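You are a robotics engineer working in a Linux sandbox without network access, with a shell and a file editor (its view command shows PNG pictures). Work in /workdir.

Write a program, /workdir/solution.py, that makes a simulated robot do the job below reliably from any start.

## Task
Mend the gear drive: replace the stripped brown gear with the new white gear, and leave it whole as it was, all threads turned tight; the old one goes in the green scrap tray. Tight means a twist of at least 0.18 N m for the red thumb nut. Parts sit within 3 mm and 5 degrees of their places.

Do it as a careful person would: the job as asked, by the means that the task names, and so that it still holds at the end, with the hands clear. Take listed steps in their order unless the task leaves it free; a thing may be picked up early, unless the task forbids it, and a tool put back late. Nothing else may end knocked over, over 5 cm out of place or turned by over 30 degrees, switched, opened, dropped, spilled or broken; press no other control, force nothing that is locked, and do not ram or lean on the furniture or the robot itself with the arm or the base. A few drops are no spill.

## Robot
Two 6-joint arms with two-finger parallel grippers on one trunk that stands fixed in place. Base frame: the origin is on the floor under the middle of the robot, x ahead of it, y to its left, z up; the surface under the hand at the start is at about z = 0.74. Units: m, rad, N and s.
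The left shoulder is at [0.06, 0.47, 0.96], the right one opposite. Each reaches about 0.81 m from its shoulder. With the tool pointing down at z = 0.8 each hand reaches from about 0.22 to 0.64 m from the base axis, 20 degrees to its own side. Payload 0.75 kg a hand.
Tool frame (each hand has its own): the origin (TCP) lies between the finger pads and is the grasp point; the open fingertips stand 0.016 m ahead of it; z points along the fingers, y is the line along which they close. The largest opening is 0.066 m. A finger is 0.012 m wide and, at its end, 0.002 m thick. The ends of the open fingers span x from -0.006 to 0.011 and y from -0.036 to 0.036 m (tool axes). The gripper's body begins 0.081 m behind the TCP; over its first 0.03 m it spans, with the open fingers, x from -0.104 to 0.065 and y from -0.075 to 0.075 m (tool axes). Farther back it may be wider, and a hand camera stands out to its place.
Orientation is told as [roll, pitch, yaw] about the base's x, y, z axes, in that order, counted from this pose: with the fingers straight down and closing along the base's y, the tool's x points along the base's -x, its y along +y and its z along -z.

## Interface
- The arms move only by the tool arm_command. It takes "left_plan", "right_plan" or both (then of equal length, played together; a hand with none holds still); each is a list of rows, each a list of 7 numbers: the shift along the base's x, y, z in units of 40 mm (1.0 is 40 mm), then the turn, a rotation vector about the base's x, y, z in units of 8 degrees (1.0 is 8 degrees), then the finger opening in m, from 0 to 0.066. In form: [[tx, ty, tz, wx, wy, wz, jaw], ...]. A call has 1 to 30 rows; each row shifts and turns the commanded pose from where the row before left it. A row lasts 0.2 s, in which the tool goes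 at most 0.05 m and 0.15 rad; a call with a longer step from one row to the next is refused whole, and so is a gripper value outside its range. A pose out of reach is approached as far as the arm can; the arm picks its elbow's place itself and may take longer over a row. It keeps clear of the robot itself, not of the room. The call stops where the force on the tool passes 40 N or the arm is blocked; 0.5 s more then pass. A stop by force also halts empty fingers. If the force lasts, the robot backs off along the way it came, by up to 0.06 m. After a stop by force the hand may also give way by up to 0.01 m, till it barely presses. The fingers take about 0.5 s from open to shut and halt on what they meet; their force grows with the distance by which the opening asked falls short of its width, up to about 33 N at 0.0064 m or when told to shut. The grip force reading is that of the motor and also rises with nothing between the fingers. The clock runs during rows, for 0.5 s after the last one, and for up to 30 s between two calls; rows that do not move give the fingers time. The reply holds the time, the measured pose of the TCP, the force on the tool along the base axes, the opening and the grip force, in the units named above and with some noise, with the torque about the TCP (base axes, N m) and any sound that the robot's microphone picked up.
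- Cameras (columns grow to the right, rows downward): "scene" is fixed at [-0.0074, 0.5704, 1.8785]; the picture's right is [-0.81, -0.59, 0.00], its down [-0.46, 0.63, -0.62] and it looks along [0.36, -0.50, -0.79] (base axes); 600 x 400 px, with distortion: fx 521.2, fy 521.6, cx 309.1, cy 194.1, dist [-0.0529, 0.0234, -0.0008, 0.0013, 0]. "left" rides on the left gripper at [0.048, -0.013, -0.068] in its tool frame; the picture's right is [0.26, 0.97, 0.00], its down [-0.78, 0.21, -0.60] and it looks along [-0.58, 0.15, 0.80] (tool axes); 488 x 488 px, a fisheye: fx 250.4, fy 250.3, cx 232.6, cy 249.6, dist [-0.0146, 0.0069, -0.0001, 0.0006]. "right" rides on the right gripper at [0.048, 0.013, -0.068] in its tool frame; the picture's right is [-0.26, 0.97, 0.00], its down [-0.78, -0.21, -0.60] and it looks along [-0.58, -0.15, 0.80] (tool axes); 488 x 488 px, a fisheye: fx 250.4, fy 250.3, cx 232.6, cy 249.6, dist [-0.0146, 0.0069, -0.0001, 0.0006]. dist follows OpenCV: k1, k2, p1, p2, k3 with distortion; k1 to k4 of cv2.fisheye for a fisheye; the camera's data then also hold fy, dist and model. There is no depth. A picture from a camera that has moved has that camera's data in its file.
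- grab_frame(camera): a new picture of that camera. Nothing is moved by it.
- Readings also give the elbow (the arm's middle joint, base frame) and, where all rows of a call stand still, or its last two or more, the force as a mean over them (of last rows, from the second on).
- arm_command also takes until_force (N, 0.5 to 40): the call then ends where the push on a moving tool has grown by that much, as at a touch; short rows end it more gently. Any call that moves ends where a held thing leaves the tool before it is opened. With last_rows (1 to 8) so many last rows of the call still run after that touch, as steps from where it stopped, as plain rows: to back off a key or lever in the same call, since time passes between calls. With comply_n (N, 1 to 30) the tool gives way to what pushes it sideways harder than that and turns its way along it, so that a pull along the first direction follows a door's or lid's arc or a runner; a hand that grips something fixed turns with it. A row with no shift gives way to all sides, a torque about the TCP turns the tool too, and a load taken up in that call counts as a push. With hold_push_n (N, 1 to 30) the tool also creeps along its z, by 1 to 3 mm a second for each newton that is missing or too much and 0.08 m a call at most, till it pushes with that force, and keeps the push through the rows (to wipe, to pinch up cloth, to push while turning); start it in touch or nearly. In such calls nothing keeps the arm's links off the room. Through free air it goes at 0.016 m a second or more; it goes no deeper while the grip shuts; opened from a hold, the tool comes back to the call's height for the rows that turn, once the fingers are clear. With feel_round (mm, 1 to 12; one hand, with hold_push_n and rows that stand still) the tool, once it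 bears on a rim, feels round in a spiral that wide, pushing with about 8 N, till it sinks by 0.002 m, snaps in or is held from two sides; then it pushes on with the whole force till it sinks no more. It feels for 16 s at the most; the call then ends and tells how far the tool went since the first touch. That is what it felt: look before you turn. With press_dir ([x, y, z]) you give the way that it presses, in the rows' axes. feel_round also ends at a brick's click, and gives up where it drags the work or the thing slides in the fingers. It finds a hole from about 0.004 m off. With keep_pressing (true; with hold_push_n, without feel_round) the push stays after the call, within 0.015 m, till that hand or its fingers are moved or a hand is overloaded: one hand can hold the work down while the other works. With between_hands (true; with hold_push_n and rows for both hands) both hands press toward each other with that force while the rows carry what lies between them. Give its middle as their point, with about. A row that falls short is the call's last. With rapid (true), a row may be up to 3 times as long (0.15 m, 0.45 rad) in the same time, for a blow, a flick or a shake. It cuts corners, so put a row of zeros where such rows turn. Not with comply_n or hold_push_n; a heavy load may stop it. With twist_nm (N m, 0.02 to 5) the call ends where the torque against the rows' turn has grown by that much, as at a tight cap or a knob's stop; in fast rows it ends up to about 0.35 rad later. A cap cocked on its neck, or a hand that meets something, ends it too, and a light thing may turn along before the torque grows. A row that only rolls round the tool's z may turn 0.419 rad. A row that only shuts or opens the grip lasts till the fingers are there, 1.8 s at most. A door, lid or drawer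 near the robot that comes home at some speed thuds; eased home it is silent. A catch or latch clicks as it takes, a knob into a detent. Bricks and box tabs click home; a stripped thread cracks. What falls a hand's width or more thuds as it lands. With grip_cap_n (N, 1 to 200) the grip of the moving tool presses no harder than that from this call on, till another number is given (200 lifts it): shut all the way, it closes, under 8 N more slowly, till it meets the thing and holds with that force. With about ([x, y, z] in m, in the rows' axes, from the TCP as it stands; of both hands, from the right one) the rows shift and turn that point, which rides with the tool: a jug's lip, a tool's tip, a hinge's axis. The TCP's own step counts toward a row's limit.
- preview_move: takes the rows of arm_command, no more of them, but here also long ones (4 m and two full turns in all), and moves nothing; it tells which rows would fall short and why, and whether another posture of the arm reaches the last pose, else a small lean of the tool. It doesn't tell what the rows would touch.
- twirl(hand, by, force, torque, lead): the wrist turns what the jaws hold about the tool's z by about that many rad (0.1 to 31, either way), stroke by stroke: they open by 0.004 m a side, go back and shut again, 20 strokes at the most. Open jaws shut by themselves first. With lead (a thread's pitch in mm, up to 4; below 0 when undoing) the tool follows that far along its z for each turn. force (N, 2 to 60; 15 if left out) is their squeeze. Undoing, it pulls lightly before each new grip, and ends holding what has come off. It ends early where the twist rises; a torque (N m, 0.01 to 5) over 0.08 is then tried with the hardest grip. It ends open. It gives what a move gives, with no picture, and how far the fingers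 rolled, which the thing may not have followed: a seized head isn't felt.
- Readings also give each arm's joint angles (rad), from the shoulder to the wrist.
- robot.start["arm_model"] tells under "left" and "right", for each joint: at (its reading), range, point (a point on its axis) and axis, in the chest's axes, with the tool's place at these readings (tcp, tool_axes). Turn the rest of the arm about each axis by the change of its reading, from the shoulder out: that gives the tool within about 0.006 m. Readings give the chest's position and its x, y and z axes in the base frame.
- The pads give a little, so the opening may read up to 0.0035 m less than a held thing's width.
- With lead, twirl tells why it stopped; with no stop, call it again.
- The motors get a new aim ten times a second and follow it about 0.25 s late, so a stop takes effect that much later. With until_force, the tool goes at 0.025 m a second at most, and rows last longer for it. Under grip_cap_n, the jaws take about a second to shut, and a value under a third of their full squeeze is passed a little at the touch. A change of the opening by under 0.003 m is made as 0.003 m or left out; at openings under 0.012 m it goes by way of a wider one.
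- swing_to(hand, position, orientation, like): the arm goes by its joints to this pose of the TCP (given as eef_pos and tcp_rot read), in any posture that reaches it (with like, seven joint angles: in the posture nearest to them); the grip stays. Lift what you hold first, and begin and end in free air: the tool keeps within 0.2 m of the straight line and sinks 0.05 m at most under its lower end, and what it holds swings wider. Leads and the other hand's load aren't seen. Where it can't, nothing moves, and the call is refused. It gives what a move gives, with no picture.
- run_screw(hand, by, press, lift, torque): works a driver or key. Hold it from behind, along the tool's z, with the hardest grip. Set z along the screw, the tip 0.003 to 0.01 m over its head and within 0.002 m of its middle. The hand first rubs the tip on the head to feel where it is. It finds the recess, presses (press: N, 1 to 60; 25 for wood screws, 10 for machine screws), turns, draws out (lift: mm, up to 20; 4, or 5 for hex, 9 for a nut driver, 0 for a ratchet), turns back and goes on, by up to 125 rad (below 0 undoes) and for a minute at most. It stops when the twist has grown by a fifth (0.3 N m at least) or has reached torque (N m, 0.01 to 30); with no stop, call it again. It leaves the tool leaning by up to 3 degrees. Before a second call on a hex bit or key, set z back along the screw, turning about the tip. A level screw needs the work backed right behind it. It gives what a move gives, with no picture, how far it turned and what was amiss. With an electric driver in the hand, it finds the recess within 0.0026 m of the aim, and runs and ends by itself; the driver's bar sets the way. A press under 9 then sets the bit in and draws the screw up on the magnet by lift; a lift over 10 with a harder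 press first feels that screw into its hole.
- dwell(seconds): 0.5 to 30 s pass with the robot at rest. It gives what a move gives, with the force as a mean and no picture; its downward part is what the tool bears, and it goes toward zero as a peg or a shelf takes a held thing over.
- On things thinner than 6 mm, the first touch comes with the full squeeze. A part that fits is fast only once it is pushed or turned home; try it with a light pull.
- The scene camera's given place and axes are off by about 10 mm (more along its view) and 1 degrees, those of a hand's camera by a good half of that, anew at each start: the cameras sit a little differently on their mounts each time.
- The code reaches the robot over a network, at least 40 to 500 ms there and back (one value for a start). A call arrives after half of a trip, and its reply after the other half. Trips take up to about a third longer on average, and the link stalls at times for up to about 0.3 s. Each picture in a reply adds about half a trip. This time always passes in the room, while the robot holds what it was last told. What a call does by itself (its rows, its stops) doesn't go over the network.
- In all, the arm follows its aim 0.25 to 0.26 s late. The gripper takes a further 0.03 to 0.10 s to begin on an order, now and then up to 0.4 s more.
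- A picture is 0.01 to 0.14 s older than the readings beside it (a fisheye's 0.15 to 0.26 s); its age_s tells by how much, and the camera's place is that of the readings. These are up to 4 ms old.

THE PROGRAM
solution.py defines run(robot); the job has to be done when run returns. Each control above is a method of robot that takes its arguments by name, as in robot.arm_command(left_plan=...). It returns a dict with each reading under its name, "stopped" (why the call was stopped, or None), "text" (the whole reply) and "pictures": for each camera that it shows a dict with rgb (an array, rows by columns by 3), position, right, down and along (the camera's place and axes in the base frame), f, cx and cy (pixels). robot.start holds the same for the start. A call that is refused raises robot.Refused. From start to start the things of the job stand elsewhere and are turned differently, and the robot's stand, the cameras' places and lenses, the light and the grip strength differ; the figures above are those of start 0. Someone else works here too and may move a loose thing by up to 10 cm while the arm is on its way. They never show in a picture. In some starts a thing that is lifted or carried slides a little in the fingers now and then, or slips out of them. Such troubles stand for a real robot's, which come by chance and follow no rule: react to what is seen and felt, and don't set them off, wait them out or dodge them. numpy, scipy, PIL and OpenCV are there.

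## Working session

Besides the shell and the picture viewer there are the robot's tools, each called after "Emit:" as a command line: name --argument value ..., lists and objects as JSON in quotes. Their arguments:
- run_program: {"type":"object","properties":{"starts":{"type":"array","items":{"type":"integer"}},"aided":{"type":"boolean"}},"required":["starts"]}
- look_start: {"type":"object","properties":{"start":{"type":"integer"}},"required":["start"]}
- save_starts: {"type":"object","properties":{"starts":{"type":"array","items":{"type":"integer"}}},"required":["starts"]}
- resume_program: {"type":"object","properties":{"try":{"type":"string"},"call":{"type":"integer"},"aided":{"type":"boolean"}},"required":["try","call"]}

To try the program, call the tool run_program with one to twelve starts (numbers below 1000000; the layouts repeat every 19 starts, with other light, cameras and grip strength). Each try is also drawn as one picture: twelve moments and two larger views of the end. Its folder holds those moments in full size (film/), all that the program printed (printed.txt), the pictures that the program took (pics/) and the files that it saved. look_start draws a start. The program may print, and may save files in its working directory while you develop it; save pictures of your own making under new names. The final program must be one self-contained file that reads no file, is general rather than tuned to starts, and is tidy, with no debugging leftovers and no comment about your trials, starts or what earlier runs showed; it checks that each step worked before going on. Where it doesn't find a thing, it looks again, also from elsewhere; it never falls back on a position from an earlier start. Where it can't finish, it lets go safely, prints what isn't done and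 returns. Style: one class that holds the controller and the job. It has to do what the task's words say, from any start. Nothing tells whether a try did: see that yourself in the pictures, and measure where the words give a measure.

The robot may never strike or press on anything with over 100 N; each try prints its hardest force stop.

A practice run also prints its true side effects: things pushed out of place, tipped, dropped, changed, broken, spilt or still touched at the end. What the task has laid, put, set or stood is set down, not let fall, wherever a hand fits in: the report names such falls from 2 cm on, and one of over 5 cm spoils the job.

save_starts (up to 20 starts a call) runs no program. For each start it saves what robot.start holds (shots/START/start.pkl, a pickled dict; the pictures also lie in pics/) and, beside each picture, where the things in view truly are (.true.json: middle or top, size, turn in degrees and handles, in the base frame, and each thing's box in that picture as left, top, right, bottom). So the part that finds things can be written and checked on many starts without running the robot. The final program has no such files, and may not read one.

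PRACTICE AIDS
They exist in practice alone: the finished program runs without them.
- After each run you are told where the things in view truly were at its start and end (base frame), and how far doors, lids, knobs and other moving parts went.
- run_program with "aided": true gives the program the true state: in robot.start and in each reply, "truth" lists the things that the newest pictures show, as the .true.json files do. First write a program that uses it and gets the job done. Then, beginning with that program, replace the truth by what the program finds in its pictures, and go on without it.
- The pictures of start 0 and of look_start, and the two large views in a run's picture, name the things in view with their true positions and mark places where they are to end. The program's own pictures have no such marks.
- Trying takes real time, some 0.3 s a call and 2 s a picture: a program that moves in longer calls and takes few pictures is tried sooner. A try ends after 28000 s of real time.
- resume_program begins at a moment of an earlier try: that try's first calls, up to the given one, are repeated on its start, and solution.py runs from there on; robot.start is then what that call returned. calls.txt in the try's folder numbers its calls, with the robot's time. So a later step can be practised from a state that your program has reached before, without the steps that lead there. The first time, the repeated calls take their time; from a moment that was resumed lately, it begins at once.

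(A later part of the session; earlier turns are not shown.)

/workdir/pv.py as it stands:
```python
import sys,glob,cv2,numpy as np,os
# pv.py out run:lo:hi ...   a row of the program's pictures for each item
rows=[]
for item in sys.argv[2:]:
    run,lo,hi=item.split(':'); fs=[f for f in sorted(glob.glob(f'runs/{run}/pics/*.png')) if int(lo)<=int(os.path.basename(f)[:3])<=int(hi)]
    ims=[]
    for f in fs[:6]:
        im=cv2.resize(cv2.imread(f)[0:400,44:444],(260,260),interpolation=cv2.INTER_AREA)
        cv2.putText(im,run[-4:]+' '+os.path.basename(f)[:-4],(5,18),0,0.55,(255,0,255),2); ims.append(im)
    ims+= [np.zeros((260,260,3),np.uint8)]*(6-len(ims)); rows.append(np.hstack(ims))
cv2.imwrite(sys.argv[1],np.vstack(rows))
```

View /workdir/v/m.png

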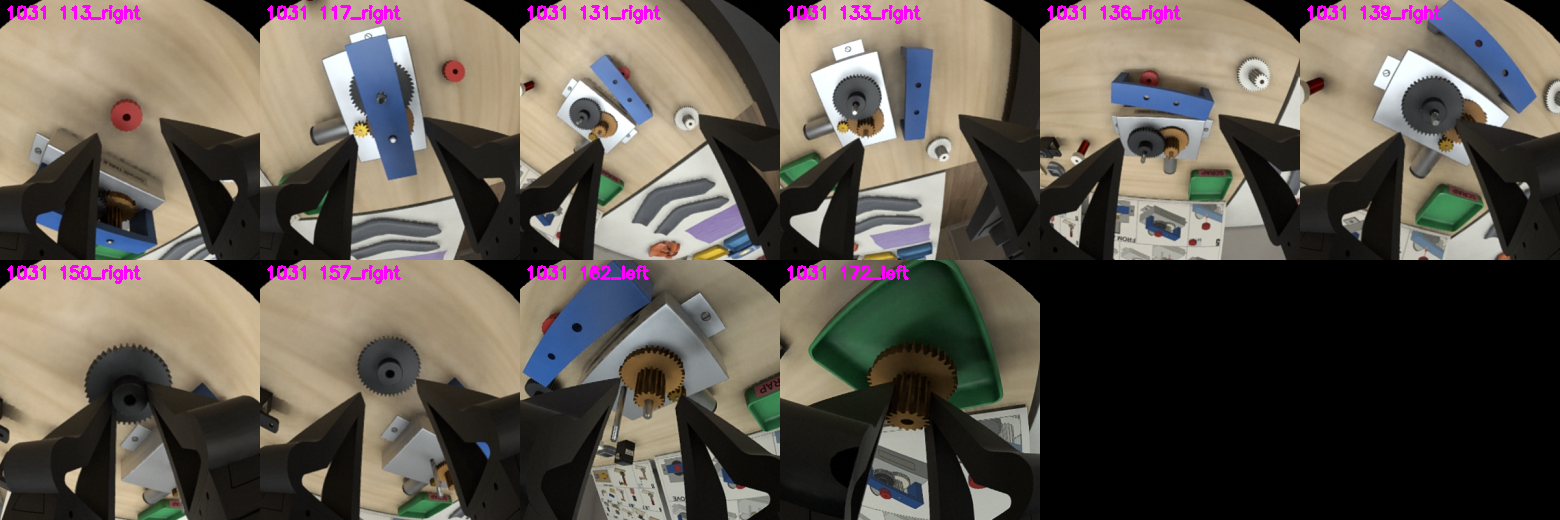

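```bash
cd /workdir && grep -l "did not go all" runs/02[0-4]*/printed.txt; f=runs/024_start70/log.txt; n=$(grep -n "did not go all" $f | head -1 | cut -d: -f1); echo $n; sed -n "$((n-14)),$((n+26))p" $f | cut -c1-260; cat full.py | head -70
```

```text
runs/020_start37/printed.txt
runs/021_start45/printed.txt
runs/022_start46/printed.txt
runs/022_start58/printed.txt
runs/023_start1007/printed.txt
runs/024_start70/printed.txt
185
  plan black->seat 0.5s ('right', (0, 0, 0.031), 'z', array([ 0.1 ,  0.17, -0.98]), 'y', array([-0.87,  0.5 ,  0.  ]), 0.434)
    fit 66 v34 black n=131 share=0.55 [-0.1 -0.1  0.1 -0.1  0.1  0. ]
   = black mid [ 0.3317 -0.085   0.7564] tilt 0 iou 0.89 share 0.55  T [0.332, -0.089, 0.757] -75.0 0
    fit 67 v35 black n=127 share=0.53 [-0.1 -0.2  0.  -0.   0.1 -0. ]
   = black mid [ 0.3317 -0.0853  0.7564] tilt 0 iou 0.88 share 0.53  T [0.332, -0.089, 0.757] -75.0 0
     settle [ 1.1  0.6  1.8  0.1 -0.2 -0.1] -> [1.1 0.6 1.8] 0.0s
   shut t 403.9 right [-92.3 -97.3  10.1]  F [-4.4, -6.1, 2.2] Mz -0.08 g 0.0194 31.2 
  aim seat [ 0.4241 -0.0056  0.7686] tilt 0 z [ 0.14  0.14 -0.98] grip [ 2.1 -0.   8.4] pitch 11.3
   grip merits [1.48 1.26 1.23 1.14 0.77 1.02 0.69] slid 0.4 swung 1.8
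    fit 68 v36 held n=99 share=0.00 
  aim seat [ 0.4241 -0.0056  0.7686] tilt 0 z [ 0.14  0.14 -0.98] grip [ 2.1 -0.   8.4] pitch 11.3
     settle [ 0.9 -0.7  0.4 -0.1  0.2 -0.1] -> [-0.1 -0.   1.7] 3.2s
   STOP t 420.8 stopped in row 6 (right hand): the force on the tool changed by as much as was asked; the commanded pose now l
   STOP t 424.0 stopped in row 9 (right hand): the force on the tool changed by as much as was asked; the commanded pose now l
Mishap: the black gear did not go all the way down.
  aim seat [ 0.4241 -0.0056  0.7686] tilt 0 z [ 0.14  0.14 -0.98] grip [ 2.1 -0.   8.4] pitch 11.3
   grip merits [1.48 1.31 1.18 1.16 0.76 1.08 0.78] slid 0.9 swung 5.1
    fit 69 v37 held n=101 share=0.00 
  aim seat [ 0.4241 -0.0056  0.7686] tilt 0 z [ 0.2   0.2  -0.96] grip [1.9 0.  7.6] pitch 16.4
     settle [ 1.5  0.8  2.4  0.3 -0.3  0.2] -> [-0.3 -0.7 -0.5] 3.3s
   STOP t 442.6 stopped in row 6 (right hand): the force on the tool changed by as much as was asked; the commanded pose now l
   STOP t 445.4 stopped in row 7 (right hand): the force on the tool changed by as much as was asked; the commanded pose now l
Mishap: the black gear did not go all the way down.
  aim table [ 0.3325 -0.085   0.7386] tilt 0 z [ 0.14  0.25 -0.96] grip [1.9 0.  7.6] pitch 16.4
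   grip merits [1.39 1.17 1.12 0.96 1.03 0.98 0.66] slid 0.3 swung 3.4
    fit 70 v38 held n=101 share=0.00 
  aim table [ 0.405  -0.1375  0.7386] tilt 0 z [ 0.2   0.2  -0.96] grip [1.9 0.  7.6] pitch 16.4
   grip merits [1.43 1.18 1.07 1.07 0.94 0.84 0.71] slid 0.4 swung 4.0
    fit 71 v39 held n=99 share=0.00 
  aim table [ 0.3325 -0.085   0.7386] tilt 0 z [-0.    0.35 -0.94] grip [1.6 0.  7.3] pitch 20.4
   grip merits [1.46 1.14 1.15 1.06 1.01 0.97 0.7 ] slid 0.1 swung 0.2
    fit 72 v40 held n=99 share=0.00 
  aim table [ 0.3325 -0.085   0.7386] tilt 0 z [-0.    0.35 -0.94] grip [1.6 0.  7.3] pitch 20.4
     settle [ 0.3 -1.2 -2.3 -0.   0.1 -0. ] -> [ 0.3 -1.2 -2.3] 0.0s
   open t 473.4 right [-89.7 -97.8   9.5]  F [-1.7, -2.0, 7.5] Mz 0.03 g 0.0349 0.1 
    fit 73 v41 black n=134 share=0.61 [-2.4  0.3  0.1 -0.1  0.1  0.1]
   = black mid [ 0.3313 -0.0847  0.7562] tilt 0 iou 0.83 share 0.61  T [0.331, -0.089, 0.757] -46.0 0
  plan black->seat 0.4s ('right', (0, 0, 0.031), 'z', array([ 0.1 ,  0.17, -0.98]), 'y', array([-0.87,  0.5 , -0.  ]), 0.434)
    fit 74 v42 black n=133 share=0.57 [-0.8 -0.3  0.  -0.   0.1 -0. ]
   = black mid [ 0.331  -0.0855  0.7563] tilt 0 iou 0.89 share 0.57  T [0.331, -0.089, 0.757] -46.0 0
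    fit 75 v43 black n=126 share=0.55 [ 0.   0.2  0.1 -0.   0.1 -0. ]
def run(robot):
    m = Dev(robot); guarded(m, m.mend)
```

```bash
cd /workdir && cmp solution.py runs/026_start1027/solution.py && cmp solution.py runs/025_start1012/solution.py && echo same; grep -n -E "open\(|pickle|import (os|sys)|truth" solution.py; grep -n dwell runs/026_start1027/calls.txt; ls runs/026_start1027/pics/*.png | xargs -n1 basename | tr '\n' ' '; python pv.py v/m.png 026_start1027:136:165 026_start1027:196:222 026_start1027:223:250
```

```text
same
173:173 353.9 s dwell
000_left.png 000_right.png 000_scene.png 004_left.png 006_left.png 009_left.png 011_left.png 014_left.png 016_left.png 020_right.png 023_right.png 025_right.png 028_right.png 030_right.png 033_right.png 037_left.png 040_left.png 042_left.png 045_left.png 047_left.png 050_left.png 056_right.png 109_right.png 116_right.png 121_left.png 132_left.png 139_left.png 144_right.png 155_right.png 162_right.png 167_left.png 177_left.png 183_left.png 185_left.png 189_left.png 196_left.png 204_left.png 207_right.png 210_right.png 214_right.png 216_right.png 218_right.png 221_right.png 225_right.png 232_right.png 240_right.png 244_left.png 247_left.png 255_left.png 263_left.png 267_left.png 270_left.png 277_left.png 288_left.png 292_right.png 349_right.png 354_left.png 356_left.png 358_left.png 362_right.png 365_left.png 367_left.png 371_right.png 374_left.png 376_left.png 378_left.png 380_left.png 382_left.png 
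```

View /workdir/v/m.png

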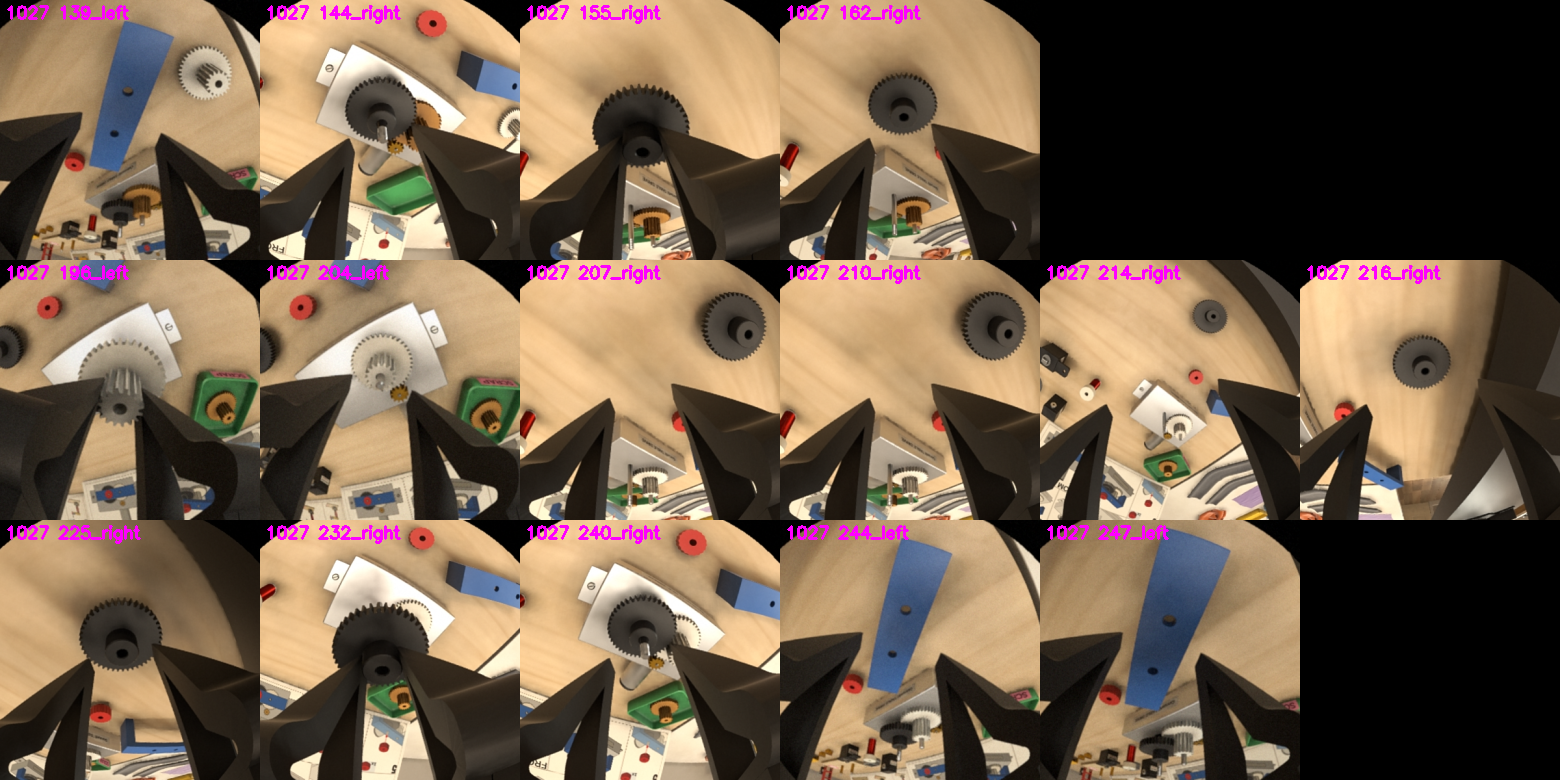

